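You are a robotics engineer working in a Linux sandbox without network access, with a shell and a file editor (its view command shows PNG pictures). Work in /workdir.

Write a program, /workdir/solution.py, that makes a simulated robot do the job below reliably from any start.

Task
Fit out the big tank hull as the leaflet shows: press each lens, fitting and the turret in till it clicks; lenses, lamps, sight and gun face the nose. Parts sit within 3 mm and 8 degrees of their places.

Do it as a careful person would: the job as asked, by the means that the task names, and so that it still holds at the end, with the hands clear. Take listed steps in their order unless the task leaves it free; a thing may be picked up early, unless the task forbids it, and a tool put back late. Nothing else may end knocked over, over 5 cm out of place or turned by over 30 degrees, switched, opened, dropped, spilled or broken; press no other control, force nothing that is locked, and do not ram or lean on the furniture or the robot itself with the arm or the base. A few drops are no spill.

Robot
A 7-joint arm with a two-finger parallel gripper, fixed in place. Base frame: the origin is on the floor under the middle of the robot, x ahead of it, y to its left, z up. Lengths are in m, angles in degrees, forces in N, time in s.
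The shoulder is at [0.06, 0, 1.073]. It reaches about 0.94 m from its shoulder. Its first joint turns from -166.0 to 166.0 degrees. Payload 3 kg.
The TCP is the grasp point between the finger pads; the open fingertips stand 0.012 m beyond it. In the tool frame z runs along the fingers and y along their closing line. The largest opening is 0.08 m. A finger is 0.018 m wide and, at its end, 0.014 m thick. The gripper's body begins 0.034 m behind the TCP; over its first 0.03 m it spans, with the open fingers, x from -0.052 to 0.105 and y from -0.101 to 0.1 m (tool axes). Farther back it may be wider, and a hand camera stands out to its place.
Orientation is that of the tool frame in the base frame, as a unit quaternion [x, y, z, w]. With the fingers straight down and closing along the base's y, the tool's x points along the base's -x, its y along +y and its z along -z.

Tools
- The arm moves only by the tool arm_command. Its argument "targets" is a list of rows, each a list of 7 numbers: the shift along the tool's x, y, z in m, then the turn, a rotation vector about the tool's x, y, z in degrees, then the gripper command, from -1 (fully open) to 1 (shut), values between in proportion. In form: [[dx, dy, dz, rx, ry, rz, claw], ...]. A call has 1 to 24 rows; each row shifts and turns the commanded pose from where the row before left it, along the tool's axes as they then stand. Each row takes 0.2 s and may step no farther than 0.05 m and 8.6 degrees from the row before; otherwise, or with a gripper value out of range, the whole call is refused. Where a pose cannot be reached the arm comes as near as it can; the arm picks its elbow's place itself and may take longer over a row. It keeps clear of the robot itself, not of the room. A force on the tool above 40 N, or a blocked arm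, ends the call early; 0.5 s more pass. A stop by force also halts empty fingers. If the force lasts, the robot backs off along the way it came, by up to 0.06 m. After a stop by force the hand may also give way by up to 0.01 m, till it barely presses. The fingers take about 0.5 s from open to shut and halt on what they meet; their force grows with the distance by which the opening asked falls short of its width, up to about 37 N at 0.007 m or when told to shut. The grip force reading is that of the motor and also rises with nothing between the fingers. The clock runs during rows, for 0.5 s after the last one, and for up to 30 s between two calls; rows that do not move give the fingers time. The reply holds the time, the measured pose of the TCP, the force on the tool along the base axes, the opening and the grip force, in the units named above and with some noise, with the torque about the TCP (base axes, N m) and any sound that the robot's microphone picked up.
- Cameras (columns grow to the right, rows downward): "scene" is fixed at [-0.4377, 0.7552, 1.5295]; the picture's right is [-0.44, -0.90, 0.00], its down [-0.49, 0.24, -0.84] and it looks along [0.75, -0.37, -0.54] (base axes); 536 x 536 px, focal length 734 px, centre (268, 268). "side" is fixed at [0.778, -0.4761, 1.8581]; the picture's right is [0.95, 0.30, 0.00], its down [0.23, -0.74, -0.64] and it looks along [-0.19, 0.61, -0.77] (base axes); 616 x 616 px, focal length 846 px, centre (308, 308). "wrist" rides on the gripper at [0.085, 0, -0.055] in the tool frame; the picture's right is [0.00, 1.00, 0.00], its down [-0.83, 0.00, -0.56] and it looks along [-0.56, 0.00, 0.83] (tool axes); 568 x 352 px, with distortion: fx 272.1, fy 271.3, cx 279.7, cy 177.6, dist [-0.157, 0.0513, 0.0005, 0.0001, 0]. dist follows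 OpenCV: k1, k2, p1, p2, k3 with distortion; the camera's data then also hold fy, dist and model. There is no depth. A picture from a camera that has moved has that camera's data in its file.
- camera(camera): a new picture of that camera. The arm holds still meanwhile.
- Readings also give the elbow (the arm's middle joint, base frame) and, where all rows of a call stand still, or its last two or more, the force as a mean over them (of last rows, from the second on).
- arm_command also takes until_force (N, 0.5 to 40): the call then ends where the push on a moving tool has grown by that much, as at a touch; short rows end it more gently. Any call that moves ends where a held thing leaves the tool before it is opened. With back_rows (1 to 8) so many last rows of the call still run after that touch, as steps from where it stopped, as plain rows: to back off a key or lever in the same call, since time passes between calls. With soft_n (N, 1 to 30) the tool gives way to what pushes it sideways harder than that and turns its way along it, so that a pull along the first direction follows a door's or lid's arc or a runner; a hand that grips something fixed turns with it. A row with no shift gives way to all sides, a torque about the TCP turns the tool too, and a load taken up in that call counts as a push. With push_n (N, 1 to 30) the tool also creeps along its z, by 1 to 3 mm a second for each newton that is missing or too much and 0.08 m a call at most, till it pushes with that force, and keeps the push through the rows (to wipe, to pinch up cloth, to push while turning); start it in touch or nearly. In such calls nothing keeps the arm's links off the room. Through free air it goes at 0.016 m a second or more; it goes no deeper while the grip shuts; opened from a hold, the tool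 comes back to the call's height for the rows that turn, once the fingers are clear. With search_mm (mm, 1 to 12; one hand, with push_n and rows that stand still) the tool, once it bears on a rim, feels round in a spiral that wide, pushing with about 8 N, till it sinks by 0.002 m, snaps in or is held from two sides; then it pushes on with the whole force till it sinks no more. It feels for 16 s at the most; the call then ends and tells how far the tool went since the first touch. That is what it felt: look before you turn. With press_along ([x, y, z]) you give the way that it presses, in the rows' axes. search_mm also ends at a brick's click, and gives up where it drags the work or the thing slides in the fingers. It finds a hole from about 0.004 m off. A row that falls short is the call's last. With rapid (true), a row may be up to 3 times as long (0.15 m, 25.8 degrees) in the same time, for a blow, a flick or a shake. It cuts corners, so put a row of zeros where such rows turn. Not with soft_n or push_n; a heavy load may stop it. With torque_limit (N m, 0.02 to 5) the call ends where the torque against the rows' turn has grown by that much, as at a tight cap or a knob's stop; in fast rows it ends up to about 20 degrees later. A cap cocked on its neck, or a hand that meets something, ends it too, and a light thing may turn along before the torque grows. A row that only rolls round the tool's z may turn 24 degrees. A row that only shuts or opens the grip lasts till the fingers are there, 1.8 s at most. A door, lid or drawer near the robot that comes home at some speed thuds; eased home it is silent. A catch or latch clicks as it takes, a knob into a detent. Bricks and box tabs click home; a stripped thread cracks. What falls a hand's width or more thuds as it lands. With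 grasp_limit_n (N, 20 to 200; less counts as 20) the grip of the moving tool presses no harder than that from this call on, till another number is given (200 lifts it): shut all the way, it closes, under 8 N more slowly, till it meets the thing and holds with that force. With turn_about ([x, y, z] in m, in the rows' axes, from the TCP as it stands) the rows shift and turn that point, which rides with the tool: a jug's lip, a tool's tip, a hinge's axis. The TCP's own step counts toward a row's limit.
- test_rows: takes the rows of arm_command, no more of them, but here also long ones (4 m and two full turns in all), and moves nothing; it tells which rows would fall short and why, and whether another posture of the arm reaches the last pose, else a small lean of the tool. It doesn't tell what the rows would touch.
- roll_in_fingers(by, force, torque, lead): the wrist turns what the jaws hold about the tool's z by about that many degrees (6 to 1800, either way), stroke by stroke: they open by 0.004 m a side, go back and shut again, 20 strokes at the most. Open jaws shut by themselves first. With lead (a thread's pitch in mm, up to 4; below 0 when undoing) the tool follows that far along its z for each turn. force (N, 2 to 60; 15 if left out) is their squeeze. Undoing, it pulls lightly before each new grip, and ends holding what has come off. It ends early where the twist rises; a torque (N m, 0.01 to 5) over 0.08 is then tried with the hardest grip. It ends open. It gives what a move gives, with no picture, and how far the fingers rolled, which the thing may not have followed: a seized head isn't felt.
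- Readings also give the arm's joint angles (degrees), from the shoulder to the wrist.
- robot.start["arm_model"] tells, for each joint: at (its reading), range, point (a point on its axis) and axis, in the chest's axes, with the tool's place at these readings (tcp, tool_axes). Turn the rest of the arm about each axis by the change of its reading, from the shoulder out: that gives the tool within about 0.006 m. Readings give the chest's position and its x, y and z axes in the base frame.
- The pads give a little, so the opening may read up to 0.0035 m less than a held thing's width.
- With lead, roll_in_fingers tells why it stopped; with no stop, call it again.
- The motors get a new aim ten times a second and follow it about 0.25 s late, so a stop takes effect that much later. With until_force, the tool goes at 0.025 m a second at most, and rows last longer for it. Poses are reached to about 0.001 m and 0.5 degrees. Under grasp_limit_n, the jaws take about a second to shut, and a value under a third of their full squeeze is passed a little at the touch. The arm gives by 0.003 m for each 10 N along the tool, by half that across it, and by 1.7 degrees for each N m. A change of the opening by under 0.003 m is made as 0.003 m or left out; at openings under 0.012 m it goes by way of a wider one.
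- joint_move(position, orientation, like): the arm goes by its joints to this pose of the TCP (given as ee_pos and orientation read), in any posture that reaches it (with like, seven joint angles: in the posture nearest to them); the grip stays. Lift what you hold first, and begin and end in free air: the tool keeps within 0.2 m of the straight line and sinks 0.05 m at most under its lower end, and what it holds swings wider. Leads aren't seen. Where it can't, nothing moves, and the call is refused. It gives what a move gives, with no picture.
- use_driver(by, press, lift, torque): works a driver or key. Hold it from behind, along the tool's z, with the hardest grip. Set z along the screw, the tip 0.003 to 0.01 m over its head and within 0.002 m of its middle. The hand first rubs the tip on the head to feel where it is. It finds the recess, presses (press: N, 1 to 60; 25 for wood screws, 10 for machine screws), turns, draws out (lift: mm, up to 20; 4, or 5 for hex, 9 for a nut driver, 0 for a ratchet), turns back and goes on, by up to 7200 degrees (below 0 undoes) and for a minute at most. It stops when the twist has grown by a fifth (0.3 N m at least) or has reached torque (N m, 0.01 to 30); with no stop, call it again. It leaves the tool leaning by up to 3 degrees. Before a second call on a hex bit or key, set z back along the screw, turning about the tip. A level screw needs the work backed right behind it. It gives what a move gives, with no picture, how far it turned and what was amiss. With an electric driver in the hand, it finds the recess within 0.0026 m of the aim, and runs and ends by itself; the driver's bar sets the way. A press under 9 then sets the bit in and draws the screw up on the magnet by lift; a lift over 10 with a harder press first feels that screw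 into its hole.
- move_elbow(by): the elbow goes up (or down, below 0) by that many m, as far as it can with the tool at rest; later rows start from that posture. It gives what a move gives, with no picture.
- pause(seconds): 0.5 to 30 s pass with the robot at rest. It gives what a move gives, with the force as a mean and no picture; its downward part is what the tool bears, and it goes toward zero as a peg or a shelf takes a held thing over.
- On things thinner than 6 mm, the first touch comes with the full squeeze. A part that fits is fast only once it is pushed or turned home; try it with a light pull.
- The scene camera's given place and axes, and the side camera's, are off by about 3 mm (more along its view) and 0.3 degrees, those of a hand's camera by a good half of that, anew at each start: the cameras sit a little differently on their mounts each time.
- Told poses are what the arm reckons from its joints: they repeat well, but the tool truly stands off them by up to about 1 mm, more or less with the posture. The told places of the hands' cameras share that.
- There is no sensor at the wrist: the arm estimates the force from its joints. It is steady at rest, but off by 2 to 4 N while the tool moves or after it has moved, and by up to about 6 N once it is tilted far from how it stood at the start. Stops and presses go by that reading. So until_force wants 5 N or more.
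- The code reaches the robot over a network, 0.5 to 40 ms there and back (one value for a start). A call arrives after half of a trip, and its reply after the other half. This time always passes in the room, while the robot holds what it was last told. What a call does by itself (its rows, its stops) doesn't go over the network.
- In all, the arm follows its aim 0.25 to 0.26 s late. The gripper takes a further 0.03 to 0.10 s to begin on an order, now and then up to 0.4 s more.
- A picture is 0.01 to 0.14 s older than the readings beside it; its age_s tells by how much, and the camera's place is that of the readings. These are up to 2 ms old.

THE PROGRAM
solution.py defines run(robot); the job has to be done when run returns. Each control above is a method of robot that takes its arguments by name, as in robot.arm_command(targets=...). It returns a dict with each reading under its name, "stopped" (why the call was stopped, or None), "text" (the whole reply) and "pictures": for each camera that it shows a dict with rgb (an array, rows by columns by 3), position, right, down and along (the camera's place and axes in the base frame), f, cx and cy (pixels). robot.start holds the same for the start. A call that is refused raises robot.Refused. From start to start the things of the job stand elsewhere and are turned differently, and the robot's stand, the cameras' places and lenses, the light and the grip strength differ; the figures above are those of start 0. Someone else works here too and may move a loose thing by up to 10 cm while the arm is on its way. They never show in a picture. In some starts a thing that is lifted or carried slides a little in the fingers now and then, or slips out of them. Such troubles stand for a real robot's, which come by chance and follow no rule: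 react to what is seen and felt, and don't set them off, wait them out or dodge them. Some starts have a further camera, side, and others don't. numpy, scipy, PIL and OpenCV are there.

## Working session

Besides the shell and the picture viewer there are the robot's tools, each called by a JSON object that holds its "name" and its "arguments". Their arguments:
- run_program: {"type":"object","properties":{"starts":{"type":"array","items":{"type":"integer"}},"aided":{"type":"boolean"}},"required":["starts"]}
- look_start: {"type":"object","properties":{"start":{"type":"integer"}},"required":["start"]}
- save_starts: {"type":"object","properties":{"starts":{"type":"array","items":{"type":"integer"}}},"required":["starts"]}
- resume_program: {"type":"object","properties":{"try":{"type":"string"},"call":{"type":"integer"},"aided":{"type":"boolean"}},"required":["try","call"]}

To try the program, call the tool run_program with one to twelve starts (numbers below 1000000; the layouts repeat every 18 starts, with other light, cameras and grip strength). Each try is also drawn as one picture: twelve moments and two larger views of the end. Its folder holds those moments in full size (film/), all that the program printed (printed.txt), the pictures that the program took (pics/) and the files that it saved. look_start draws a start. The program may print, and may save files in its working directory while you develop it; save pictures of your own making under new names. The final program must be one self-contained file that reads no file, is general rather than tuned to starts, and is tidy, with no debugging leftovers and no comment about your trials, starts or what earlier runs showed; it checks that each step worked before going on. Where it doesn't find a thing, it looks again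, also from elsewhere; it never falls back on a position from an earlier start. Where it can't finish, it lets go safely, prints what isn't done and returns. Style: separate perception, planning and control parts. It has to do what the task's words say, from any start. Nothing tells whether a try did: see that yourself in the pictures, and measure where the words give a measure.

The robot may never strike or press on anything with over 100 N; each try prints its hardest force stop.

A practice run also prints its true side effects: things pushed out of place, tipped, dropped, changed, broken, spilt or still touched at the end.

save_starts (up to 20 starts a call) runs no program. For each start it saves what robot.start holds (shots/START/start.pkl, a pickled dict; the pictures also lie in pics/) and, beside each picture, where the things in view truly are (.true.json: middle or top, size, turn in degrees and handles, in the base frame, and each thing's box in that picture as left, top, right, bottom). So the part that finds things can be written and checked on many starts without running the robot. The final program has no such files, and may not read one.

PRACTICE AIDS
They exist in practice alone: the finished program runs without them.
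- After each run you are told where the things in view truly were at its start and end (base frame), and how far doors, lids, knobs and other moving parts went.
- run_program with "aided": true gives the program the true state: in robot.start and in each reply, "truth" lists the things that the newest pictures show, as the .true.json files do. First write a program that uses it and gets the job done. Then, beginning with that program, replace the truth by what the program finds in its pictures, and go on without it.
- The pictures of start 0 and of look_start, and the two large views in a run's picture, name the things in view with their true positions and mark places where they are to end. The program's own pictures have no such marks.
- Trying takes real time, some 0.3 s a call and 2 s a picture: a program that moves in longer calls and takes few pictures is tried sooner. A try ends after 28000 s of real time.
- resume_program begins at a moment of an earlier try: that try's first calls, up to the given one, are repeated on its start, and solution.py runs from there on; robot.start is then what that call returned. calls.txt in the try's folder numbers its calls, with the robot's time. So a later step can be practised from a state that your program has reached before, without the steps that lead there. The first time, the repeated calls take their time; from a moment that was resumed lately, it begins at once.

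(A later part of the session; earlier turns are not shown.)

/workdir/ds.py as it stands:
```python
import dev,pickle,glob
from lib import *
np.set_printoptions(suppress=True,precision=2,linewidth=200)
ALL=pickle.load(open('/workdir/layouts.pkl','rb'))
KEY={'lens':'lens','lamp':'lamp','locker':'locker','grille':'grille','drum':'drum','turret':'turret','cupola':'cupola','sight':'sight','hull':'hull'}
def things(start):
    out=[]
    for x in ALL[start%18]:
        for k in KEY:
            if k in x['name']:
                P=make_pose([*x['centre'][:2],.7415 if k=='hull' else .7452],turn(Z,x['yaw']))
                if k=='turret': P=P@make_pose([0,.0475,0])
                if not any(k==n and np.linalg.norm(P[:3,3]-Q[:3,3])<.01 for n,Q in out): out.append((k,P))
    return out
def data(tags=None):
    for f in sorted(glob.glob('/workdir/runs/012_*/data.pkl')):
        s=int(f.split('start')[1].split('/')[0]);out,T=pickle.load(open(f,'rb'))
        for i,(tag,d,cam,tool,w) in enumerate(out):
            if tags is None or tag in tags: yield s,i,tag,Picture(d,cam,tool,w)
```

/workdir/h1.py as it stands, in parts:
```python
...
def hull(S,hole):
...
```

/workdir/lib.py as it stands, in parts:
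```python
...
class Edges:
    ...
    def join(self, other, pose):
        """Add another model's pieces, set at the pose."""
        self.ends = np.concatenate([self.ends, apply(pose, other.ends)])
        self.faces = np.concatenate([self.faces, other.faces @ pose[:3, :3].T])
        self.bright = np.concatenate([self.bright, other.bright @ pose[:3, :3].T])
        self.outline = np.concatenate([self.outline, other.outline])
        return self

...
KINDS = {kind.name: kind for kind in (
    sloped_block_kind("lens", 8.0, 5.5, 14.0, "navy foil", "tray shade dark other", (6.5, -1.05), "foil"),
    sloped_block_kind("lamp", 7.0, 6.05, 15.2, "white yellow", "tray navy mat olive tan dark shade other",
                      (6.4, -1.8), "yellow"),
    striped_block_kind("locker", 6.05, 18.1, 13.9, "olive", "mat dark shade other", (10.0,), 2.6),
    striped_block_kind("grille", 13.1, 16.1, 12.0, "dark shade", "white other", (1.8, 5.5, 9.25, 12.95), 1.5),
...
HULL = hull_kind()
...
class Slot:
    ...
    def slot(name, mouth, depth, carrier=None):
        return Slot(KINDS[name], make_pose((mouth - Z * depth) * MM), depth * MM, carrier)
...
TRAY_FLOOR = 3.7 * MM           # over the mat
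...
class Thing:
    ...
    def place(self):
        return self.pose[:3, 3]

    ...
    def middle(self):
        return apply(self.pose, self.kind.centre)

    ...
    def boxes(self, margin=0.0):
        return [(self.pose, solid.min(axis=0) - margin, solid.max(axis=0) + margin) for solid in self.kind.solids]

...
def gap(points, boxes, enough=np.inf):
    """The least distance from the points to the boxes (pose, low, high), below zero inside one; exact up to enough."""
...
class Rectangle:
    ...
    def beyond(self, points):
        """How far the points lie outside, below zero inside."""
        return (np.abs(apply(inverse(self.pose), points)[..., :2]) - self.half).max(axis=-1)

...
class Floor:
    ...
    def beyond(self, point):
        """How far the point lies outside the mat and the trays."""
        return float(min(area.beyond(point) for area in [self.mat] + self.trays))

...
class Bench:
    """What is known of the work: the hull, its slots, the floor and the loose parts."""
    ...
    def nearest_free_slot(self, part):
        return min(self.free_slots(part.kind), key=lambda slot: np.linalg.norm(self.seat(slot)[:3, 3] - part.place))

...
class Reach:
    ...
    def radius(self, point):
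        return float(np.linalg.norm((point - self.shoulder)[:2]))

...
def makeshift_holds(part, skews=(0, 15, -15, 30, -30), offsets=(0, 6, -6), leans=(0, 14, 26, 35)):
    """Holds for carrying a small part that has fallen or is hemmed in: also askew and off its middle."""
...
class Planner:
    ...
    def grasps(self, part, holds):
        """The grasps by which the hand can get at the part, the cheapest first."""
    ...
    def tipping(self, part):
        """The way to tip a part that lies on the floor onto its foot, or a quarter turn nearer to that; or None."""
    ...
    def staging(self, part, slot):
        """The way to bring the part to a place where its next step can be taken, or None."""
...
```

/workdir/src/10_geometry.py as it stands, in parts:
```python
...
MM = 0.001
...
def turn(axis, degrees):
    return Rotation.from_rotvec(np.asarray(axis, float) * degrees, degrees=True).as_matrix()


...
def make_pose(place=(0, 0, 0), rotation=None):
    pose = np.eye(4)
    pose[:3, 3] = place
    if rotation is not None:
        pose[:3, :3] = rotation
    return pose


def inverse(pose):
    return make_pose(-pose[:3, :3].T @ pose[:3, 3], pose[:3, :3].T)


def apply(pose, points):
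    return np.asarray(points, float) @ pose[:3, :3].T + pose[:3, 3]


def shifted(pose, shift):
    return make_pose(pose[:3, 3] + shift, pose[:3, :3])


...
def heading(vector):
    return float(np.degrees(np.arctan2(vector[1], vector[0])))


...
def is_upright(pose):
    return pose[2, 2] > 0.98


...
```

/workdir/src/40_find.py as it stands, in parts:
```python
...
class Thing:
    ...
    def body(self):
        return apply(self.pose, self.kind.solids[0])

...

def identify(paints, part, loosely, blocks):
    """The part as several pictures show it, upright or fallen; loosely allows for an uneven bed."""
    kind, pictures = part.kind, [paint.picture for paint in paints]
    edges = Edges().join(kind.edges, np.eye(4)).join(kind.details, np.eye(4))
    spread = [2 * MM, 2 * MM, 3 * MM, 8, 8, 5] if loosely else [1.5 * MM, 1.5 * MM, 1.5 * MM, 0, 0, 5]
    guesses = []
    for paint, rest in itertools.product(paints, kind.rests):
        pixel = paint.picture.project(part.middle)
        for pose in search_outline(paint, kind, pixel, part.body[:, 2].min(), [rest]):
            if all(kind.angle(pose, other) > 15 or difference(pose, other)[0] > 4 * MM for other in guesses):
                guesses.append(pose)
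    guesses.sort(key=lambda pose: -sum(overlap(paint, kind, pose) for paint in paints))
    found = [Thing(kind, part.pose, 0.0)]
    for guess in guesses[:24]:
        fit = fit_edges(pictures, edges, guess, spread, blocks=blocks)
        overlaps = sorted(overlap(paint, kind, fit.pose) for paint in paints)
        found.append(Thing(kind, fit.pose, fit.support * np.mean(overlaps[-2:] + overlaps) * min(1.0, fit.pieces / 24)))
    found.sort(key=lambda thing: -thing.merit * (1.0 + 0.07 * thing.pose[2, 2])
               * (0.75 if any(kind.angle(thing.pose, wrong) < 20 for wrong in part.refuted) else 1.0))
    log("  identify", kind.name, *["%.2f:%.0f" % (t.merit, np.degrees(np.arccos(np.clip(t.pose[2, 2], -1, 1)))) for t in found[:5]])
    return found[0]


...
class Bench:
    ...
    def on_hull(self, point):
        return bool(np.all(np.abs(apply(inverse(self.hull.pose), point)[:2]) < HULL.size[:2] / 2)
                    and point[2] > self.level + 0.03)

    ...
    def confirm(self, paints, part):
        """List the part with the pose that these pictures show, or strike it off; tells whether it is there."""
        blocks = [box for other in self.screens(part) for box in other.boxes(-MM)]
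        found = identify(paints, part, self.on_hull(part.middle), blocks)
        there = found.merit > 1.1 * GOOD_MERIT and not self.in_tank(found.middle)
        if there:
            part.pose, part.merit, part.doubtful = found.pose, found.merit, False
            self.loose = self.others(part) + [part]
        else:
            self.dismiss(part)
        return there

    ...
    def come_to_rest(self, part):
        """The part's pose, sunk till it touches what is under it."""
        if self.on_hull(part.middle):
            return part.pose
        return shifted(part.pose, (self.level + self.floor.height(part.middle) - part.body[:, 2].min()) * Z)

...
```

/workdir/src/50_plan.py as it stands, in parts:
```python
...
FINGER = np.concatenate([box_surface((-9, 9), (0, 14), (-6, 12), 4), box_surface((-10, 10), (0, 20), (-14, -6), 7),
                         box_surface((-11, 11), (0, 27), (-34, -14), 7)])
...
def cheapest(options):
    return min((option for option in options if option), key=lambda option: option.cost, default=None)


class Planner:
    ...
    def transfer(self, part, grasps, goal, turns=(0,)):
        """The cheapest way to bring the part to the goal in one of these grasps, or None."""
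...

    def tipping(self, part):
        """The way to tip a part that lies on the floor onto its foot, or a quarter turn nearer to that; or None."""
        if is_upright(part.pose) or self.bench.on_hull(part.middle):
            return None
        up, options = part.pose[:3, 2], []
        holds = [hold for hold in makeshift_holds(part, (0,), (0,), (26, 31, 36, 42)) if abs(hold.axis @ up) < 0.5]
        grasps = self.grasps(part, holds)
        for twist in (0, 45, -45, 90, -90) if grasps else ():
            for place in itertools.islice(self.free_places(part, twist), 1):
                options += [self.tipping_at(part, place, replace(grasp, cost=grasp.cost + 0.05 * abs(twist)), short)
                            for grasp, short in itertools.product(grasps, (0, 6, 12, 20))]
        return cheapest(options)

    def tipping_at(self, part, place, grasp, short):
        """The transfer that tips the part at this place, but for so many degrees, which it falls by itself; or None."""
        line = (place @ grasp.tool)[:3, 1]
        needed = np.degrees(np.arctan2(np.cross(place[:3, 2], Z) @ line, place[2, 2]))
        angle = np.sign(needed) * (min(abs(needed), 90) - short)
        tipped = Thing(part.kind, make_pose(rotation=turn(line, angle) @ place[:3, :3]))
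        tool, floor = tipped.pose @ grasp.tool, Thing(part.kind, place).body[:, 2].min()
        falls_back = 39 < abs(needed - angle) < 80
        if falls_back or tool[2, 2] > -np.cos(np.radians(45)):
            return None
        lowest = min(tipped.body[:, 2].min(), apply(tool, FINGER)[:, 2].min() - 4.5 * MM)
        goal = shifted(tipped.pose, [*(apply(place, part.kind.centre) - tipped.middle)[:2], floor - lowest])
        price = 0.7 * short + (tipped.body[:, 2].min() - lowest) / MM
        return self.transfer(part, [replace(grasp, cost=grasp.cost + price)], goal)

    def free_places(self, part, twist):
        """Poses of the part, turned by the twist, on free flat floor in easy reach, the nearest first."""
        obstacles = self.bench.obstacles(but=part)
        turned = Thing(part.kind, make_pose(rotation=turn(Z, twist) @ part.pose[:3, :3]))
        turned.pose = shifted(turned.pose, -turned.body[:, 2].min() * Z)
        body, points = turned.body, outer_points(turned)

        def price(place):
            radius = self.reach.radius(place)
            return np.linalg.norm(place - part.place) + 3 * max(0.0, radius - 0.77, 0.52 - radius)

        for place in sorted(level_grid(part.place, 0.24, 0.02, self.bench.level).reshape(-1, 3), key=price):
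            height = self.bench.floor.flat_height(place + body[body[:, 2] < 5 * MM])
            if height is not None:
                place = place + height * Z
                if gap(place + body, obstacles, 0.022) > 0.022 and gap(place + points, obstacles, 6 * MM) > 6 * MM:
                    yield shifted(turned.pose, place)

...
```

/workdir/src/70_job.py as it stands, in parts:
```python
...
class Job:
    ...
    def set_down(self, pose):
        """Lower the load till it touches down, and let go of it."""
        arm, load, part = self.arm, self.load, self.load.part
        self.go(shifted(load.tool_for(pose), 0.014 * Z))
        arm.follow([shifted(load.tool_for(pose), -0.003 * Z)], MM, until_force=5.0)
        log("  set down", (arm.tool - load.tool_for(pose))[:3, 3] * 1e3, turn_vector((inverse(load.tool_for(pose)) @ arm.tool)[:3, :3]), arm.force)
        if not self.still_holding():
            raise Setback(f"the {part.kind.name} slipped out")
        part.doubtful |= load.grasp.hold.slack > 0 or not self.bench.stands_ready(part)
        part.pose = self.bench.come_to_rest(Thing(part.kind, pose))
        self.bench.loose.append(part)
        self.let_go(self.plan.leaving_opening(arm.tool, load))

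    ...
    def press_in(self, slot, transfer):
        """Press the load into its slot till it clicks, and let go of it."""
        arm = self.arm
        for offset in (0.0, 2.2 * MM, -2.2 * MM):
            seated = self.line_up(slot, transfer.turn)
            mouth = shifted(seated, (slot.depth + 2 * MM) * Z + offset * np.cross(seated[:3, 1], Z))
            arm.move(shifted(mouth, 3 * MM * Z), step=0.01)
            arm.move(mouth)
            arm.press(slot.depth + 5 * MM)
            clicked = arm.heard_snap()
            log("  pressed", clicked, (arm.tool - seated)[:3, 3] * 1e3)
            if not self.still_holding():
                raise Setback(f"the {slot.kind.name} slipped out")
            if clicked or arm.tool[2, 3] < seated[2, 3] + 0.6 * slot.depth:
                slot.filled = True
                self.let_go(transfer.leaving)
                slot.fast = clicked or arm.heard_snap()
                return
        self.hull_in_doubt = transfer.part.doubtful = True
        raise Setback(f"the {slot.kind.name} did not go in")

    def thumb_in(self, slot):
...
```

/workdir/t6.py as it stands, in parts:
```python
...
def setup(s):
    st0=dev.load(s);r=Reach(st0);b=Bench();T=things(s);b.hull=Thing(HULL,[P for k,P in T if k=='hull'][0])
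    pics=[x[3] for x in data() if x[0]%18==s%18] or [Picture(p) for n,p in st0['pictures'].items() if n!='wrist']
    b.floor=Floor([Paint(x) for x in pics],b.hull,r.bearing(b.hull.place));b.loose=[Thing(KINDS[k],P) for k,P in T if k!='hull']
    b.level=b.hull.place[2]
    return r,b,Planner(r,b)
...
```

```bash
cd /workdir; python summ.py 025 | cut -c1-1100 | grep -v "^   DROP.*I ... T [0-9.]* z1.000 | $"
```

```text
start102 z741.3 | 
   DROP drum | dru SETBACK the drum has moved in the fingers | dru LOST at [592.8 520.6 793.3] | I dru T 0.625 z1.000 | dru staging | dru SETBACK the drum was not where it had been | I dru T 0.669 z1.000 | dru staging | I dru T 0.673 z1.000 | dru ! None pop | dru THUMB drum False [-0.263 0.503 0.903] | dru THUMB drum False [-0.010 -0.212 1.402] | dru THUMB grille False [0.274 -0.223 0.787] | dru THUMB grille False [-0.773 -0.361 0.290] | 
   DROP cupola | cup SETBACK the cupola has moved in the fingers | cup LOST at [524.7 506.8 793.8] | cup SETBACK no grasp suits the cupola | I cup F 0.3 z1.000 | cup SETBACK no grasp suits the cupola | I cup F 0.00339 z1.000 | I cup T 0.579 z1.000 | cup inhand [0.267, 0.0, 0.267] | cup ! stopped in row 1: the force on the tool passed its limit at 40 N (th | cup F F25 (1.0 0.3 4.0) | cup ! stopped in row 1: the force on the tool passed its limit at 40 N (th | cup THUMB cupola False [-3.0 -1.8 -4.5] | I cup F 0.596 z0.000 | I cup T 0.662 z0.459 | cup staging | cup SETBACK the grip on the cupola was not right | I cup F 0.484 z0.000 | I cup F 0.443 z0.000 | I cup T 0.669 z0.348 | cup staging | cup SETBACK the grip on the cupola was not right | I cup F 0.461 z0.000 | I cup F 0.464 z1.000 | I cup T 0.639 z-0.018 | cup SETBACK no grasp suits the cupola | I cup T 0.73 z-0.032 | cup staging | cup SETBACK the cupola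 needs another grasp | cup SETBACK no grasp suits the cupola | I cup T 0.753 z-0.030 | cup staging | cup SETBACK the grip on the cupola was not right | I cup F 0.441 z0.000 | I cup 
start103 z741.1 | 
   DROP lens | len SETBACK the lens has moved in the fingers | len LOST at [698.7 265.1 782.1] | I len T 0.725 z-0.510 | I len T 0.732 z-0.510 | len SETBACK no grasp suits the lens | I len T 0.723 z-0.510 | len SETBACK no grasp suits the lens | I len T 0.729 z-0.510 | len SETBACK no grasp suits the lens | I len T 0.717 z-0.510 | len SETBACK no grasp suits the lens | I len T 0.735 z-0.510 | len SETBACK no grasp suits the lens | I len T 0.739 z-0.510 | len SETBACK no grasp suits the lens | I len T 0.745 z-0.510 | len SETBACK no grasp suits the lens | I len T 0.744 z-0.510 | len SETBACK no grasp suits the lens | I len T 0.73 z-0.510 | len SETBACK no grasp suits the lens | I len T 0.653 z-0.510 | len SETBACK no grasp suits the lens | I len T 0.743 z-0.510 | len SETBACK no grasp suits the lens | I len T 0.725 z-0.510 | len SETBACK no grasp suits the lens | I len T 0.715 z-0.510 | len SETBACK no grasp suits the lens | 
   DROP grille | gri SETBACK the grille has moved in the fingers | gri LOST at [505.8 446.9 788.6] | I gri T 0.668 z-1.000 | gri staging | I gri T 0.735 z-0.000 | gri staging | I gri T 0.883 z1.000 | dru hull 0.634 191 [-0.826 0.369 -0.469] z 741.0 | dru hull 0.639 191 [-0.861 0.375 -0.492] z 740.9 | dru T F25 (-0.8 -0.7 -0.6) | tur staging | 
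   DROP cupola | cup SETBACK the cupola has moved in the fingers | cup LOST at [567.8 478.3 793.2] | I cup T 0.759 z1.000 | I len T 0.731 z-0.510 | len SETBACK no grasp suits the lens | I len T 0.732 z-0.510 | len SETBACK no grasp suits the lens | I len T 0.737 z-0.510 | len SETBACK no grasp suits the lens | I len T 0.696 z-0.510 | len SETBACK no grasp suits the lens | I len T 0.718 z-0.510 | len SETBACK no grasp suits the lens | I len T 0.715 z-0.510 | len SETBACK no grasp suits the lens | I len T 0.687 z-0.510 | len SETBACK no grasp suits the lens | I len T 0.697 z-0.510 | len SETBACK no grasp suits the lens | I len T 0.747 z-0.510 | len SETBACK no grasp suits the lens | I len T 0.759 z-0.510 | len SETBACK no grasp suits the lens | I len T 0.745 z-0.510 | len SETBACK no grasp suits the lens | I len T 0.713 z-0.510 | len SETBACK no grasp suits the lens | I len T 0.756 z-0.510 | len SETBACK no grasp suits the lens | I len T 0.748 z-0.510 | len SETBACK no grasp suits the lens | I len T 0.763 z-0.510 | len SETBACK no grasp suits the lens
start105 z741.2 | 
   DROP drum | dru SETBACK the drum has moved in the fingers | dru LOST at [683.3 283.1 793.6] | I dru T 0.692 z1.000 | dru staging | sig ! None thud | 
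   DROP sight | sig SETBACK the sight has moved in the fingers | sig LOST at [697.4 209.4 801.3] | I sig T 0.72 z1.000
start107 z741.4 | 
   DROP sight | sig SETBACK the sight has moved in the fingers | sig LOST at [688.5 205.9 801.5] | I sig T 0.588 z0.000 | sig staging | I sig T 0.632 z0.000 | sig staging | I sig T 0.599 z1.000
start124 z741.6 | 
   DROP locker | loc SETBACK the locker has moved in the fingers | loc LOST at [672.5 139.1 789.5] | I loc T 0.917 z1.000 | loc inhand [0.364, -5.0, 0.525] | loc SETBACK the locker has slid in the fingers | gri T F20 (0.6 0.5 -1.9) | 
   DROP grille | gri SETBACK the grille has moved in the fingers | gri LOST at [538.7 400.5 788.9] | I gri T 0.864 z1.000 | cup ! None thud | 
   DROP cupola | cup SETBACK the cupola has moved in the fingers | cup LOST at [556.5 403.2 793.6] | I cup T 0.692 z1.000
start125 z742.3 | 
   DROP lamp | lam SETBACK the lamp has moved in the fingers | lam LOST at [664.6 182.6 790.6] | I lam T 0.524 z1.000 | lam T F14 (0.1 1.1 -2.2) | 
   DROP drum | dru SETBACK the drum has moved in the fingers | dru LOST at [762.5 363.1 794.1] | I dru T 0.668 z0.139 | dru inhand [0.477, -3.0, 0.623] | dru SETBACK the drum has slid in the fingers | dru staging | I dru T 0.588 z0.139 | dru staging | dru SETBACK the drum was not where it had been | I dru T 0.571 z1.000 | dru SETBACK the grip on the drum was not right | I dru T 0.615 z0.139 | dru staging | I dru T 0.537 z0.139 | dru staging | I dru T 0.712 z0.139 | dru staging | I dru T 0.657 z1.000 | dru inhand [0.354, -3.0, 0.459] | dru SETBACK the drum has slid in the fingers | tur hull 0.61 164 [-0.232 0.523 1.101] z 742.4 | tur hull 0.61 164 [-0.232 0.523 1.121] z 742.5 | 
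   DROP sight | sig SETBACK the sight has moved in the fingers | sig LOST at [688.3 204.4 801.9] | I sig T 0.579 z0.000 | sig staging | I sig T 0.535 z0.000 | sig staging | I sig T 0.581 z1.000
```

```bash
cd /workdir && cat t8.py | head -60; grep -m3 -A3 "INSPECT lens" runs/025_start103/log.txt | cut -c1-150
```

```text
from t6 import *
import copy
rng=np.random.default_rng(int(sys.argv[1]));N=0;t0=time.time();stat={}
S={s:setup(s) for s in range(18)}
while time.time()-t0<float(sys.argv[2]):
    s=int(rng.integers(18));r,b0,_=S[s];b=Bench();b.hull=Thing(HULL,b0.hull.pose);b.floor=b0.floor;b.level=b0.level
    b.loose=[Thing(x.kind,x.pose) for x in b0.loose];pl=Planner(r,b)
    m=(b.loose+[b.hull,b.hull]+[x for x in b.loose if x.kind.name=='turret']*2)[rng.integers(17)];old=m.pose;ok=False
    for _ in range(50):
        d=rng.uniform(.03,.1)*(turn(Z,rng.uniform(0,360))@X);m.pose=shifted(old,d)
        foot=m.body[m.body[:,2]<m.body[:,2].min()+.005]
        if m is b.hull: ok=all(t.beyond(outer_points(m)).min()>0.002 for t in b.floor.trays) and b.floor.past_back(m.body)<-.005 and b.floor.mat.beyond(foot).max()<0.02
        else: ok=b.floor.flat_height(foot,.006)==TRAY_FLOOR and gap(outer_points(m),b.obstacles(but=m))>.002
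        if ok: break
    if not ok: continue
    N+=1;out=[];fail=False
    for k in dict.fromkeys(x.kind for x in b.slots):
        for att in range(8):
            parts=b.candidates(k)
            if not parts: break
            for part in sorted(parts,key=lambda x:-r.radius(x.place)):
                slot=b.nearest_free_slot(part);tr=pl.fitting(part,slot)
                if tr: slot.filled=True;b.loose.remove(part);break
                tr=pl.staging(part,slot);tag='S'
                if not tr: tr=pl.clearing(part);tag='C'
                if tr:
                    if tag=='C' or tr.grasp.hold.slack: out.append('%s:%s%s%s'%(k.name[:3],tag,tr.part.kind.name[:3],'m'*bool(tr.grasp.hold.slack)))
                    tr.part.pose=tr.goal;break
            else: break
        if b.candidates(k):
            fail=True;p=b.candidates(k)[0];out.append('FAIL %s r%.2f back%.0f'%(k.name,r.radius(p.place),b.floor.past_back(p.body)*1e3));break
    stat[fail]=stat.get(fail,0)+1
    for o in out: stat[o[4]+o[-1]*(o[-1]=='m') if o[0]!='F' else 'f']=stat.get(o[4]+o[-1]*(o[-1]=='m') if o[0]!='F' else 'f',0)+1
    if fail: print(s,m.kind.name,np.round(d[:2]*1e3),'dr%.0f'%((r.radius(old[:3,3]+d)-r.radius(old[:3,3]))*1e3),out,flush=True)
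print(stat)
INSPECT lens True 0.725 [697.1 274.4 745.6] [0.427 0.747 -0.510]
lens [694.1 269.2 749.2] None
lens [407.2 447.7 744.8] (3, 0.016, 0)
  hidden 0
--
INSPECT lens True 0.732 [697.1 274.1 746.2] [0.424 0.748 -0.510]
lens [694.1 268.9 749.7] None
SETBACK no grasp suits the lens
  stock turret 0.69 grille 0.78 locker 0.73 lamp 0.69 lens 0.77
--
INSPECT lens True 0.723 [697.1 274.3 745.7] [0.419 0.751 -0.510]
lens [694.1 269.1 749.3] None
SETBACK no grasp suits the lens
  stock turret 0.69 grille 0.81 locker 0.74 lamp 0.72 lens 0.76
```

```bash
cd /workdir && cat t6.py | head -30; cat > t11.py <<'EOF'
from t6 import *
r,b0,_=setup(103%18)
b=Bench();b.hull=Thing(HULL,b0.hull.pose);b.floor=b0.floor;b.level=b0.level
b.loose=[Thing(x.kind,x.pose) for x in b0.loose if x.kind.name!='lens'];pl=Planner(r,b)
k=KINDS['lens'];rest=k.rests[5]
yaw=heading([.427,.747])-heading(rest[:3,2])
p=Thing(k,make_pose([0,0,b.level],turn(Z,yaw))@rest);p.pose=shifted(p.pose,[*(np.array([.6971,.2744])-p.middle[:2]),0]);b.loose.append(p)
print(p.pose[:3,2],p.middle,[t.beyond(p.body).min() for t in b.floor.trays],gap(p.body,b.hull.boxes()))
g=pl.grasps(p,makeshift_holds(p));print(len(g),[round(x.cost) for x in g[:5]])
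t=time.time();print('tip',pl.tipping(p) is not None,time.time()-t)
t=time.time();print('stage',pl.staging(p,b.nearest_free_slot(p)) is not None,time.time()-t)
EOF
OMP_NUM_THREADS=1 python -u t11.py
```

```text
from ds import *
import time,sys
def setup(s):
    st0=dev.load(s);r=Reach(st0);b=Bench();T=things(s);b.hull=Thing(HULL,[P for k,P in T if k=='hull'][0])
    pics=[x[3] for x in data() if x[0]%18==s%18] or [Picture(p) for n,p in st0['pictures'].items() if n!='wrist']
    b.floor=Floor([Paint(x) for x in pics],b.hull,r.bearing(b.hull.place));b.loose=[Thing(KINDS[k],P) for k,P in T if k!='hull']
    b.level=b.hull.place[2]
    return r,b,Planner(r,b)
def near_slot(b,part): return min(b.free_slots(part.kind),key=lambda x:np.linalg.norm(b.seat(x)[:3,3]-part.place))
if __name__=='__main__':
 for s in range(0,18):
    r,b,pl=setup(s);out=[];t=time.time()
    for k in dict.fromkeys(x.kind for x in b.slots):
        for part in sorted([x for x in b.loose if x.kind is k],key=lambda x:-r.radius(x.place)):
            slot=near_slot(b,part)
            tr=pl.fitting(part,slot);txt=''
            if tr is None:
                st=pl.staging(part,slot);txt='S(%s)'%(st and '%.0f t%.0f w%.0f c%.0f'%(np.linalg.norm(st.goal[:3,3]-part.place)*1e3,difference(st.goal,part.pose)[1],st.grasp.hold.width*1e3,st.cost))
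                if st: part.pose=st.goal;tr=pl.fitting(part,slot)
            if tr:
                G=b.seat(slot)@tr.turn@tr.grasp.tool
                txt+='w%.0f l%.0f'%(tr.grasp.hold.width*1e3,np.degrees(np.arccos(min(1,-G[2,2]))))+(' c%.0f'%tr.cost if tr.cost>6 else '')+(' WALL%.0f'%(pl.past_back(G)*1e3) if pl.past_back(G)>0 else '')
            if txt[:1]=='S' or not tr or tr.cost>16: out.append(k.name[:3]+' '+txt)
            slot.filled=True;b.loose.remove(part)
    print(s,'%.0fs'%(time.time()-t),'|'.join(out))
[ 0.43  0.75 -0.51] [0.7  0.27 0.75] [np.float64(0.027946715715199383), np.float64(0.2212148105586852)] 0.026105208915864354
90 [51, 51, 55, 55, 58]
tip False 0.015258312225341797
stage False 6.827434778213501
```

```bash
cd /workdir && cat > t12.py <<'EOF'
from t6 import *
r,b0,_=setup(13)
for name in ('lens','lamp','sight','locker','grille','drum','cupola'):
  k=KINDS[name];out=[]
  for rest in k.rests[1:]:
    res=[]
    for yaw in range(0,360,45):
        b=Bench();b.hull=Thing(HULL,b0.hull.pose);b.floor=b0.floor;b.level=b0.level;pl=Planner(r,b)
        t=min(b.floor.trays,key=lambda t:r.radius(t.place))
        p=Thing(k,make_pose([*t.place[:2],b.level+TRAY_FLOOR],turn(Z,yaw))@rest);b.loose=[p]
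        tr=pl.tipping(p);res.append('%3.0f'%np.degrees(np.arccos(tr.goal[2,2])) if tr else '  -')
    print(name,'%3.0f'%np.degrees(np.arccos(np.clip(rest[2,2],-1,1))),':',' '.join(res))
EOF
OMP_NUM_THREADS=1 python -u t12.py
```

```text
lens  90 :  20  20   -  20  20  20  20  20
lens  90 :  20  20  20  20  20  20   -  20
lens  90 :   -  20  20  20  20  20  20  20
lens  90 :  20  20  20  20   -  20  20  20
lens 121 :   -   -   -   -   -   -   -   -
lens 180 : 110 110 110 110 110 110 110 110
lamp  90 :  20  20   -  20  20  20  20  20
lamp  90 :  20  20  20  20  20  20   -  20
lamp  90 :   -  20  20  20  20  20  20  20
lamp  90 :  20  20  20  20   -  20  20  20
lamp 116 :   -   -   -   -   -   -   -   -
lamp 180 : 110 110 110 110 110 110 110 110
sight  90 :  20  20   -  20  20  20  20  20
sight  90 :  20  20  20  20  20  20   -  20
sight  90 :   -  20  20  20  20  20  20  20
sight  90 :  20  20  20  20   -  20  20  20
sight 120 :   -   -   -   -   -   -   -   -
sight 180 : 110 110 110 110 110 110 110 110
locker  90 :  20  20   -  20  20  20  20  20
locker 180 : 110 110 110 110 110 110 110 110
locker  90 :  12  12  12  20   -  12  12  20
grille  90 :  20  20   -  20  20  20  20  20
grille 180 : 110 110 110 110 110 110 110 110
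grille  90 :  20  20  20  20   -  20  12  20
drum  82 :  12  12  12  12  20  12  12  12
drum  90 :  12  20  20  12  12  20  12  12
cupola  90 :  20  20  20  20   -  20  20  20
cupola 180 : 110 110 110 110 110 110 110 110
```

```bash
cd /workdir && python - <<'EOF'
def sub(path, old, new):
    s=open(path).read(); assert s.count(old)==1,(path,old,s.count(old)); open(path,'w').write(s.replace(old,new))
F='src/40_find.py';P='src/50_plan.py';J='src/70_job.py'
s=open(P).read();a=s.index("    def tipping(self, part):");b=s.index("    def free_places")
s=s[:a]+'''    def tipping(self, part):
        """The way to tip a part that lies on the floor onto its foot, or a quarter turn nearer to that; or None.

        From its sloping face a part is first tipped onto a flank.
        """
        if is_upright(part.pose) or self.bench.on_hull(part.middle):
            return None
        ups, options = (X, -X) if -0.8 < part.pose[2, 2] < -0.3 else (Z,), []
        holds = makeshift_holds(part, (0,), (0,), (26, 31, 36, 42))
        grasps = self.grasps(part, [hold for hold in holds if abs(hold.axis @ part.pose[:3, :3] @ ups[0]) < 0.5])
        for twist in (0, 45, -45, 90, -90) if grasps else ():
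            for place in itertools.islice(self.free_places(part, twist), 1):
                options += [self.tipping_at(part, place, replace(grasp, cost=grasp.cost + 0.05 * abs(twist)), up, short)
                            for grasp, up, short in itertools.product(grasps, ups, (0, 10, 20))]
        return cheapest(options)

    def tipping_at(self, part, place, grasp, up, short):
        """The transfer that raises the part's axis up at this place; the last degrees, short, it falls by itself."""
        line, up = (place @ grasp.tool)[:3, 1], place[:3, :3] @ up
        needed = np.degrees(np.arctan2(np.cross(up, Z) @ line, up[2]))
        angle = np.sign(needed) * (min(abs(needed), 90) - short)
        tipped = Thing(part.kind, make_pose(rotation=turn(line, angle) @ place[:3, :3]))
        tool, floor = tipped.pose @ grasp.tool, Thing(part.kind, place).body[:, 2].min()
        if tool[2, 2] > -np.cos(np.radians(45)):
            return None
        lowest = min(tipped.body[:, 2].min(), apply(tool, FINGER)[:, 2].min() - 4.5 * MM)
        goal = shifted(tipped.pose, [*(apply(place, part.kind.centre) - tipped.middle)[:2], floor - lowest])
        price = 0.7 * short + (tipped.body[:, 2].min() - lowest) / MM
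        return self.transfer(part, [replace(grasp, cost=grasp.cost + price)], goal)

'''+s[b:]
open(P,'w').write(s)
# prior for upright, refuted poses only for parts that may have fallen
sub(F,'''def identify(paints, part, loosely, blocks):
    """The part as several pictures show it, upright or fallen; loosely allows for an uneven bed."""''',
'''def identify(paints, part, loosely, dropped, blocks):
    """The part as several pictures show it, upright or fallen; loosely allows for an uneven bed."""''')
sub(F,"""    found.sort(key=lambda thing: -thing.merit * (1.0 + 0.07 * thing.pose[2, 2])
               * (0.75 if any(kind.angle(thing.pose, wrong) < 20 for wrong in part.refuted) else 1.0))
""","""
    def belief(thing):
        refuted = dropped and any(kind.angle(thing.pose, wrong) < 20 for wrong in part.refuted)
        return thing.merit * (1.0 + (0.07 if dropped else 0.15) * thing.pose[2, 2]) * (0.7 if refuted else 1.0)

    found.sort(key=belief, reverse=True)
""")
sub(F,"identify(paints, part, self.on_hull(part.middle), blocks)","identify(paints, part, self.on_hull(part.middle), part.kind in self.dropped, blocks)")
sub(J,"""        part.pose = self.bench.come_to_rest(Thing(part.kind, pose))
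""","""        part.refuted = [pose @ inverse(part.pose) @ wrong for wrong in part.refuted]
        part.pose = self.bench.come_to_rest(Thing(part.kind, pose))
""")
sub(J,"""            if clicked or arm.tool[2, 3] < seated[2, 3] + 0.6 * slot.depth:
""","""            if clicked or arm.tool[2, 3] - seated[2, 3] < max(2.2 * MM, slot.depth - 4.5 * MM):
""")
sub(J,"""        self.hull_in_doubt = transfer.part.doubtful = True
""","""        self.hull_in_doubt = transfer.part.doubtful = True
        transfer.part.refuted.append(transfer.part.pose)
""")
EOF
./build.sh h_slip.py; OMP_NUM_THREADS=1 python -u t12.py | grep " 1[12][0-9] :"; OMP_NUM_THREADS=1 python -u t11.py; grep -v "  hull\|stock" runs/025_start102/log.txt | grep -A32 "INSPECT cupola True 0.579" | cut -c1-130; grep -B1 "INSPECT cupola True 0.579" runs/025_start102/log.txt
```

```text
lens 121 : 100 100 100 100 100 100 100 100
lamp 116 :  99  99  99  99  99  99  99  99
sight 120 : 100 100 100 100 100 100 100 100
[ 0.43  0.75 -0.51] [0.7  0.27 0.75] [np.float64(0.027946715715199383), np.float64(0.2212148105586852)] 0.026105208915864354
90 [51, 51, 55, 55, 58]
tip False 0.09851241111755371
stage True 2.27763032913208
INSPECT cupola True 0.579 [360.7 649.3 749.6] [-0.000 0.000 1.000]
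cupola [360.7 649.3 743.8] (2, 0.019, 0)
  hidden 0
  close look 0.503 1.68 4.5e-15 [362.1 648.3 743.8] 9.28 [72.0 49.2 -8.6 84.3 9.1 47.4 -84.0]
  gripped 18.4 [-0.412 0.099 0.190] [-0.288 -0.148 -0.338] [-0.600 -1.200 0.400]
  inhand 0.267 0 0.267
  lined up 0.544 0.0994 [62.3 45.0 -32.0 93.9 29.8 49.4 -11.6]
    p [0.0 0.0 -1.6] [-0.300 0.200 -1.400] [-0.200 0.300 1.100] 18.4
    p [0.0 0.0 -3.2] [-0.3 0.2 -1.5] [-1.4 -0.6 4.6] 18.4
    p [-0.1 -0.1 -4.8] [-0.2 0.2 -1.5] [-2.1 -1.1 6.6] 18.4
    p [-0.3 -0.2 -6.4] [-0.1 0.2 -1.6] [-3.3 -1.9 9.8] 18.4
    p [-0.7 -0.4 -8.0] [-0.1 0.2 -1.7] [-2.6 -0.5 11.2] 18.2
    p [-0.9 -0.4 -9.6] [0.1 0.1 -1.8] [-2.0 -1.7 14.4] 18.2
    p [-1.1 -0.6 -11.2] [0.5 0.4 -2.1] [-2.6 -2.1 16.3] 18.2
    p [-1.4 -0.8 -12.8] [0.8 0.4 -2.5] [-1.8 -0.8 18.9] 18.2
    p [-1.6 -0.9 -14.4] [1.1 0.7 -3.6] [0.9 -0.7 17.7] 18.2
    p [-1.5 -0.9 -16.0] [1.1 0.4 -4.3] [-0.2 0.3 19.9] 18
    p [-1.5 -0.9 -17.6] [1.2 0.4 -4.3] [-1.1 -0.8 23.5] 18
    p [-1.6 -1.0 -19.2] [1.3 0.5 -4.4] [-1.7 -1.2 25.2] 18
  ! stopped in row 1: the force on the tool passed its limit at 40 N (the readings are from after the stop); the commanded pose is
  pressed False [1.0 0.3 4.0]
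    p [0.0 0.0 -1.6] [-0.100 0.100 -0.300] [-0.600 -0.200 1.000] 0
    p [0.0 0.0 -3.2] [0.300 -0.300 -0.400] [-2.6 -1.0 4.4] 0
    p [-0.3 -0.1 -4.8] [-0.200 -0.100 -0.400] [-3.3 -1.9 7.9] 0
    p [-0.6 -0.3 -6.4] [-0.200 -0.200 -0.500] [-2.4 -0.7 9.2] 0
    p [-0.8 -0.4 -8.0] [-0.100 -0.100 -0.600] [-3.6 -1.4 12.8] 0
    p [-1.2 -0.5 -9.6] [-0.200 -0.100 -0.600] [-2.6 -2.4 14.2] 0
    p [-1.5 -0.7 -11.2] [-0.100 -0.100 -0.700] [-3.8 -3.3 18.0] 0
    p [-1.8 -1.1 -12.8] [-0.300 -0.200 -0.900] [-3.3 -2.0 18.9] 0
    p [-2.2 -1.3 -14.4] [-0.300 -0.300 -1.100] [-4.5 -2.5 23.2] 0
  ! stopped in row 1: the force on the tool passed its limit at 40 N (the readings are from after the stop); the commanded pose is
  THUMB cupola False [-3.0 -1.8 -4.5]
  identify cupola 0.26:11 0.26:85 0.27:166 0.23:85 0.24:177
  identify cupola 0.58:0 0.65:180 0.54:90 0.48:90 0.45:90
INSPECT cupola True 0.579 [360.7 649.3 749.6] [-0.000 0.000 1.000]
```

{"name": "run_program", "arguments": {"starts": [102,103,126,127]}}

```text
start 102: the program ran to its end; ended at 483 s after 445 calls; force stops 0; side effects: none; picture: runs/026_start102/film.png
truly, at the start (base frame, m): big tank hull middle [0.612, 0.403, 0.769], turned -61.0 degrees; foil lens block middle [0.399, 0.435, 0.752], turned -33.0 degrees; foil lens block middle [0.65, 0.179, 0.752], turned -53.0 degrees; model headlamp middle [0.339, 0.48, 0.753], turned -45.0 degrees; model headlamp middle [0.691, 0.135, 0.753], turned -37.0 degrees; big stowage locker middle [0.447, 0.499, 0.752], turned -34.0 degrees; big stowage locker middle [0.697, 0.231, 0.752], turned -51.0 degrees; engine grille middle [0.379, 0.55, 0.752], turned -42.0 degrees; engine grille middle [0.757, 0.277, 0.752], turned -43.0 degrees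; model fuel drum middle [0.494, 0.57, 0.756], turned -31.0 degrees; model fuel drum middle [0.808, 0.322, 0.756], turned -52.0 degrees; big gun turret middle [0.825, 0.186, 0.767], turned -47.0 degrees; foil gun sight middle [0.734, 0.086, 0.753], turned -52.0 degrees; round cupola middle [0.43, 0.618, 0.751], turned -37.0 degrees
truly, at the end (base frame, m): big tank hull middle [0.611, 0.403, 0.769], turned -61.0 degrees; foil lens block middle [0.548, 0.398, 0.8], turned -61.0 degrees; foil lens block middle [0.573, 0.353, 0.8], turned -60.0 degrees; model headlamp middle [0.513, 0.402, 0.8], turned -61.0 degrees; model headlamp middle [0.558, 0.321, 0.8], turned -61.0 degrees; big stowage locker middle [0.585, 0.446, 0.801], turned -61.0 degrees; big stowage locker middle [0.634, 0.359, 0.801], turned -61.0 degrees; engine grille middle [0.651, 0.451, 0.8], turned -61.0 degrees; engine grille middle [0.672, 0.412, 0.8], turned -61.0 degrees; model fuel drum middle [0.691, 0.472, 0.797], turned 119.0 degrees; model fuel drum middle [0.711, 0.435, 0.797], turned -61.0 degrees; big gun turret middle [0.561, 0.375, 0.804], turned -61.0 degrees; foil gun sight middle [0.588, 0.403, 0.827], turned -61.0 degrees; round cupola middle [0.62, 0.396, 0.825], turned -52.0 degrees; leaflet middle [0.796, 0.554, 0.883], turned -45.0 degrees; blue kitting tray middle [0.414, 0.53, 0.747], turned -37.0 degrees
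All parts have clicked home.

start 103: the program ran to its end; ended at 1796 s after 896 calls; force stops 0; side effects: none; picture: runs/026_start103/film.png
truly, at the start (base frame, m): big tank hull middle [0.636, 0.348, 0.769], turned 124.0 degrees; foil lens block middle [0.406, 0.448, 0.752], turned -57.0 degrees; foil lens block middle [0.698, 0.172, 0.752], turned -66.0 degrees; model headlamp middle [0.37, 0.513, 0.753], turned -69.0 degrees; model headlamp middle [0.728, 0.12, 0.753], turned -50.0 degrees; big stowage locker middle [0.476, 0.487, 0.752], turned -58.0 degrees; big stowage locker middle [0.756, 0.211, 0.752], turned -64.0 degrees; engine grille middle [0.435, 0.561, 0.752], turned -66.0 degrees; engine grille middle [0.825, 0.242, 0.752], turned -56.0 degrees; model fuel drum middle [0.548, 0.533, 0.756], turned -55.0 degrees; model fuel drum middle [0.884, 0.275, 0.756], turned -65.0 degrees; big gun turret middle [0.87, 0.139, 0.767], turned -60.0 degrees; foil gun sight middle [0.758, 0.062, 0.753], turned -65.0 degrees; round cupola middle [0.509, 0.603, 0.751], turned -61.0 degrees
truly, at the end (base frame, m): big tank hull middle [0.636, 0.349, 0.769], turned 124.0 degrees; foil lens block middle [0.669, 0.403, 0.8], turned 124.0 degrees; foil lens block middle [0.696, 0.178, 0.752], turned 95.0 degrees; model headlamp middle [0.681, 0.435, 0.8], turned 124.0 degrees; model headlamp middle [0.733, 0.359, 0.8], turned 124.0 degrees; big stowage locker middle [0.609, 0.391, 0.801], turned -56.0 degrees; big stowage locker middle [0.666, 0.308, 0.801], turned -55.0 degrees; engine grille middle [0.575, 0.334, 0.8], turned -56.0 degrees; engine grille middle [0.6, 0.298, 0.8], turned -56.0 degrees; model fuel drum middle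 [0.539, 0.308, 0.797], turned -56.0 degrees; model fuel drum middle [0.562, 0.273, 0.797], turned 124.0 degrees; big gun turret middle [0.683, 0.381, 0.804], turned 124.0 degrees; foil gun sight middle [0.658, 0.351, 0.827], turned 124.0 degrees; round cupola middle [0.626, 0.355, 0.825], turned -154.0 degrees; blue kitting tray middle [0.821, 0.168, 0.747], turned -60.0 degrees; leaflet middle [0.826, 0.543, 0.883], turned -45.0 degrees
Not fitted: lens

start 126: the program ran to its end; ended at 508 s after 454 calls; force stops 0; side effects: none; picture: runs/026_start126/film.png
truly, at the start (base frame, m): big tank hull middle [0.57, 0.363, 0.769], turned -37.0 degrees; foil lens block middle [0.358, 0.473, 0.752], turned -61.0 degrees; foil lens block middle [0.647, 0.147, 0.752], turned -51.0 degrees; model headlamp middle [0.326, 0.541, 0.753], turned -73.0 degrees; model headlamp middle [0.69, 0.105, 0.753], turned -35.0 degrees; big stowage locker middle [0.43, 0.507, 0.752], turned -62.0 degrees; big stowage locker middle [0.693, 0.2, 0.752], turned -49.0 degrees; engine grille middle [0.394, 0.584, 0.752], turned -70.0 degrees; engine grille middle [0.751, 0.248, 0.752], turned -41.0 degrees; model fuel drum middle [0.505, 0.548, 0.756], turned -59.0 degrees; model fuel drum middle [0.8, 0.295, 0.756], turned -50.0 degrees; big gun turret middle [0.822, 0.16, 0.767], turned -45.0 degrees; foil gun sight middle [0.734, 0.057, 0.753], turned -50.0 degrees; round cupola middle [0.471, 0.621, 0.751], turned -65.0 degrees
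truly, at the end (base frame, m): big tank hull middle [0.57, 0.363, 0.769], turned -38.0 degrees; foil lens block middle [0.514, 0.333, 0.8], turned -37.0 degrees; foil lens block middle [0.556, 0.301, 0.8], turned -37.0 degrees; model headlamp middle [0.481, 0.323, 0.8], turned -37.0 degrees; model headlamp middle [0.554, 0.267, 0.8], turned -38.0 degrees; big stowage locker middle [0.529, 0.392, 0.801], turned 142.0 degrees; big stowage locker middle [0.609, 0.331, 0.801], turned -37.0 degrees; engine grille middle [0.588, 0.422, 0.8], turned -38.0 degrees; engine grille middle [0.623, 0.395, 0.8], turned -37.0 degrees; model fuel drum middle [0.616, 0.457, 0.797], turned 143.0 degrees; model fuel drum middle [0.65, 0.432, 0.797], turned -38.0 degrees; big gun turret middle [0.535, 0.317, 0.804], turned -37.0 degrees; foil gun sight middle [0.55, 0.354, 0.827], turned -38.0 degrees; round cupola middle [0.582, 0.36, 0.825], turned -71.0 degrees; blue kitting tray middle [0.415, 0.55, 0.747], turned -65.0 degrees; leaflet middle [0.794, 0.554, 0.883], turned -46.0 degrees
All parts have clicked home.

start 127: the program ran to its end; ended at 508 s after 432 calls; force stops 0; side effects: none; picture: runs/026_start127/film.png
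truly, at the start (base frame, m): big tank hull middle [0.606, 0.281, 0.769], turned 131.0 degrees; foil lens block middle [0.457, 0.378, 0.752], turned -45.0 degrees; foil lens block middle [0.647, 0.105, 0.752], turned -48.0 degrees; model headlamp middle [0.408, 0.434, 0.753], turned -57.0 degrees; model headlamp middle [0.691, 0.065, 0.753], turned -32.0 degrees; big stowage locker middle [0.517, 0.431, 0.752], turned -46.0 degrees; big stowage locker middle [0.69, 0.161, 0.752], turned -46.0 degrees; engine grille middle [0.461, 0.495, 0.752], turned -54.0 degrees; engine grille middle [0.746, 0.211, 0.752], turned -38.0 degrees; model fuel drum middle [0.578, 0.491, 0.756], turned -43.0 degrees; model fuel drum middle [0.792, 0.26, 0.756], turned -47.0 degrees; big gun turret middle [0.82, 0.127, 0.767], turned -42.0 degrees; foil gun sight middle [0.738, 0.02, 0.753], turned -47.0 degrees; round cupola middle [0.525, 0.551, 0.751], turned -49.0 degrees; blue kitting tray middle [0.765, 0.14, 0.747], turned -42.0 degrees
truly, at the end (base frame, m): big tank hull middle [0.607, 0.282, 0.769], turned 131.0 degrees; foil lens block middle [0.634, 0.339, 0.8], turned 131.0 degrees; foil lens block middle [0.668, 0.3, 0.8], turned 131.0 degrees; model headlamp middle [0.642, 0.373, 0.8], turned 132.0 degrees; model headlamp middle [0.702, 0.303, 0.8], turned 132.0 degrees; big stowage locker middle [0.576, 0.321, 0.801], turned -49.0 degrees; big stowage locker middle [0.642, 0.245, 0.801], turned -49.0 degrees; engine grille middle [0.549, 0.26, 0.8], turned -49.0 degrees; engine grille middle [0.578, 0.227, 0.8], turned -48.0 degrees; model fuel drum middle [0.515, 0.23, 0.797], turned 131.0 degrees; model fuel drum middle [0.543, 0.198, 0.797], turned -49.0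 degrees; big gun turret middle [0.65, 0.32, 0.804], turned 131.0 degrees; foil gun sight middle [0.629, 0.286, 0.827], turned 131.0 degrees; round cupola middle [0.596, 0.287, 0.825], turned -10.0 degrees; blue kitting tray middle [0.765, 0.14, 0.747], turned -42.0 degrees; leaflet middle [0.871, 0.426, 0.883], turned -43.0 degrees
All parts have clicked home.
```

```bash
cd /workdir; python summ.py 026 | cut -c1-900 | grep -v "^   DROP.*I ... T [0-9.]* z1.000 | $"; grep -v "^    p\|  hull\|stock\|eased\|hidden" runs/026_start103/log.txt | grep -A26 "DROP lens" | cut -c1-150
```

```text
start102 z741.6 | 
   DROP locker | loc SETBACK the locker has moved in the fingers | loc LOST at [515.5 473.1 789.5] | I loc T 0.823 z1.000 | loc T F14 (-0.5 0.8 -1.8) | 
   DROP drum | dru SETBACK the drum has moved in the fingers | dru LOST at [592.1 521.0 793.3] | I dru T 0.617 z1.000 | dru staging | 
   DROP cupola | cup SETBACK the cupola has moved in the fingers | cup LOST at [525.3 507.3 793.9] | I cup T 0.741 z1.000 | cup inhand [0.297, 1.0, 0.299]
start103 z740.8 | 
   DROP lens | len SETBACK the lens has moved in the fingers | len LOST at [698.6 265.0 781.3] | I len F 0.494 z0.000 | I len F 0.471 z0.000 | I len F 0.483 z0.000 | I len F 0.454 z-0.510 | len SETBACK no loose lens was found | I len F 0.459 z0.000 | I len T 0.456 z0.000 | len staging | I len T 0.692 z0.000 | len staging | len SETBACK the lens was not where it had been | I len T 0.686 z0.000 | len staging | len SETBACK the lens was not where it had been | I len T 0.697 z0.000 | len staging | len SETBACK the lens was not where it had been | I len T 0.632 z0.000 | len staging | len SETBACK the lens was not where it had been | I len T 0.645 z0.000 | len staging | len SETBACK the lens was not where it had been | I len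 T 0.661 z0.000 | len staging | len SETBACK the lens was not where it had been | I len T 0.659 z0.000 | len staging | len SETBACK the lens was not where it had been | I len T 0.
   DROP grille | gri SETBACK the grille has moved in the fingers | gri LOST at [505.5 447.5 788.7] | I gri T 0.766 z-0.000 | gri staging | I gri T 0.855 z1.000 | tur staging | tur hull 0.626 227 [0.400 -0.320 -0.160] z 741.3 | tur hull 0.634 227 [0.401 -0.321 -0.165] z 741.3 | 
   DROP cupola | cup SETBACK the cupola has moved in the fingers | cup LOST at [567.7 478.2 793.4] | I cup T 0.724 z-0.000 | cup staging | I cup T 0.767 z1.000 | I len T 0.634 z0.000 | len staging | len SETBACK the lens was not where it had been | I len T 0.638 z0.000 | len staging | len SETBACK the lens was not where it had been | I len T 0.674 z0.000 | len staging | len SETBACK the lens was not where it had been | I len T 0.648 z0.000 | len staging | I len T 0.613 z1.000 | len SETBACK no grasp suits the lens | I len T 0.594 z1.000 | len SETBACK no grasp suits the lens | I len T 0.638 z1.000 | len SETBACK no grasp suits the lens | I len T 0.637 z1.000 | len SETBACK no grasp suits the lens | I len T 0.622 z1.000 | len SETBACK no grasp suits the lens | I len T 0.627 z1.000 | len SETBACK no grasp suits the lens | I len T 0.574 z1.000 | len SETBACK no grasp suits the lens | I len F 0.503 z1
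start126 z741.6 | 
   DROP lens | len SETBACK the lens has moved in the fingers | len LOST at [436.3 403.1 789.3] | I len T 0.625 z1.000 | len staging | 
   DROP drum | dru SETBACK the drum has moved in the fingers | dru LOST at [725.5 363.0 793.5] | I dru T 0.836 z1.000
start127 z740.7 | 
   DROP cupola | cup SETBACK the cupola has moved in the fingers | cup LOST at [560.3 418.8 793.7] | I cup T 0.78 z1.000 | sig ! None thud | 
   DROP sight | sig SETBACK the sight has moved in the fingers | sig LOST at [682.6 152.8 801.3] | I sig T 0.7 z1.000
DROP lens 22 23
SETBACK the lens has moved in the fingers
LOST at [698.6 265.0 781.3]
  identify lens 0.39:90 0.27:90 0.26:90 0.26:90 0.25:90
INSPECT lens False 0.494 [653.3 208.7 748.8] [0.649 -0.761 0.000]
  identify lens 0.19:90 0.18:90 0.18:90 0.19:180 0.16:0
INSPECT lens False 0.471 [365.3 526.1 752.5] [0.492 -0.871 0.000]
  identify lens 0.15:90 0.15:121 0.14:90 0.15:180 0.13:90
INSPECT lens False 0.483 [906.5 192.6 752.5] [-0.566 -0.825 0.000]
  identify lens 0.00:121
INSPECT lens False 0.454 [733.6 115.7 749.0] [-0.732 0.451 -0.510]
SETBACK no loose lens was found
lens [407.2 446.8 744.5] (3, 0.016, 0)
  close look 0.795 1.32 1.08 [406.1 447.5 744.5] -56.3 [6.8 38.5 44.1 120.7 -44.3 38.2 -131.5]
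  gripped 15.2 [-0.576 0.265 -0.441] [-0.043 -0.253 -0.457] [-0.6 -1.9 0.7]
  inhand 0.525 0 0.525
  lined up 0.482 0.309 [26.4 50.0 9.0 80.6 -9.0 49.6 3.5]
  ! None snap 
  pressed True [0.389 0.466 -0.762]
  identify lens 0.36:90 0.24:90 0.24:90 0.23:90 0.24:180
INSPECT lens False 0.459 [655.8 211.1 749.1] [0.936 -0.353 0.000]
  identify lens 0.46:90 0.38:90 0.31:90 0.31:90 0.29:90
INSPECT lens True 0.456 [647.5 209.7 749.1] [0.999 0.033 0.000]
lens [640.5 209.4 749.1] (99, 0.0176, 0)
  staging lens [700.5 169.4 752.8] [0.999 0.033 0.000] [-0.033 0.999 0.000]
  close look 0.574 0.224 1.72 [640.6 209.2 749.2] 0.713 [27.4 35.6 -7.9 109.9 8.2 35.1 72.4]
  gripped 15.8 [0.656 -0.203 0.459] [-0.114 -0.199 0.098] [-0.4 -2.0 0.7]
```

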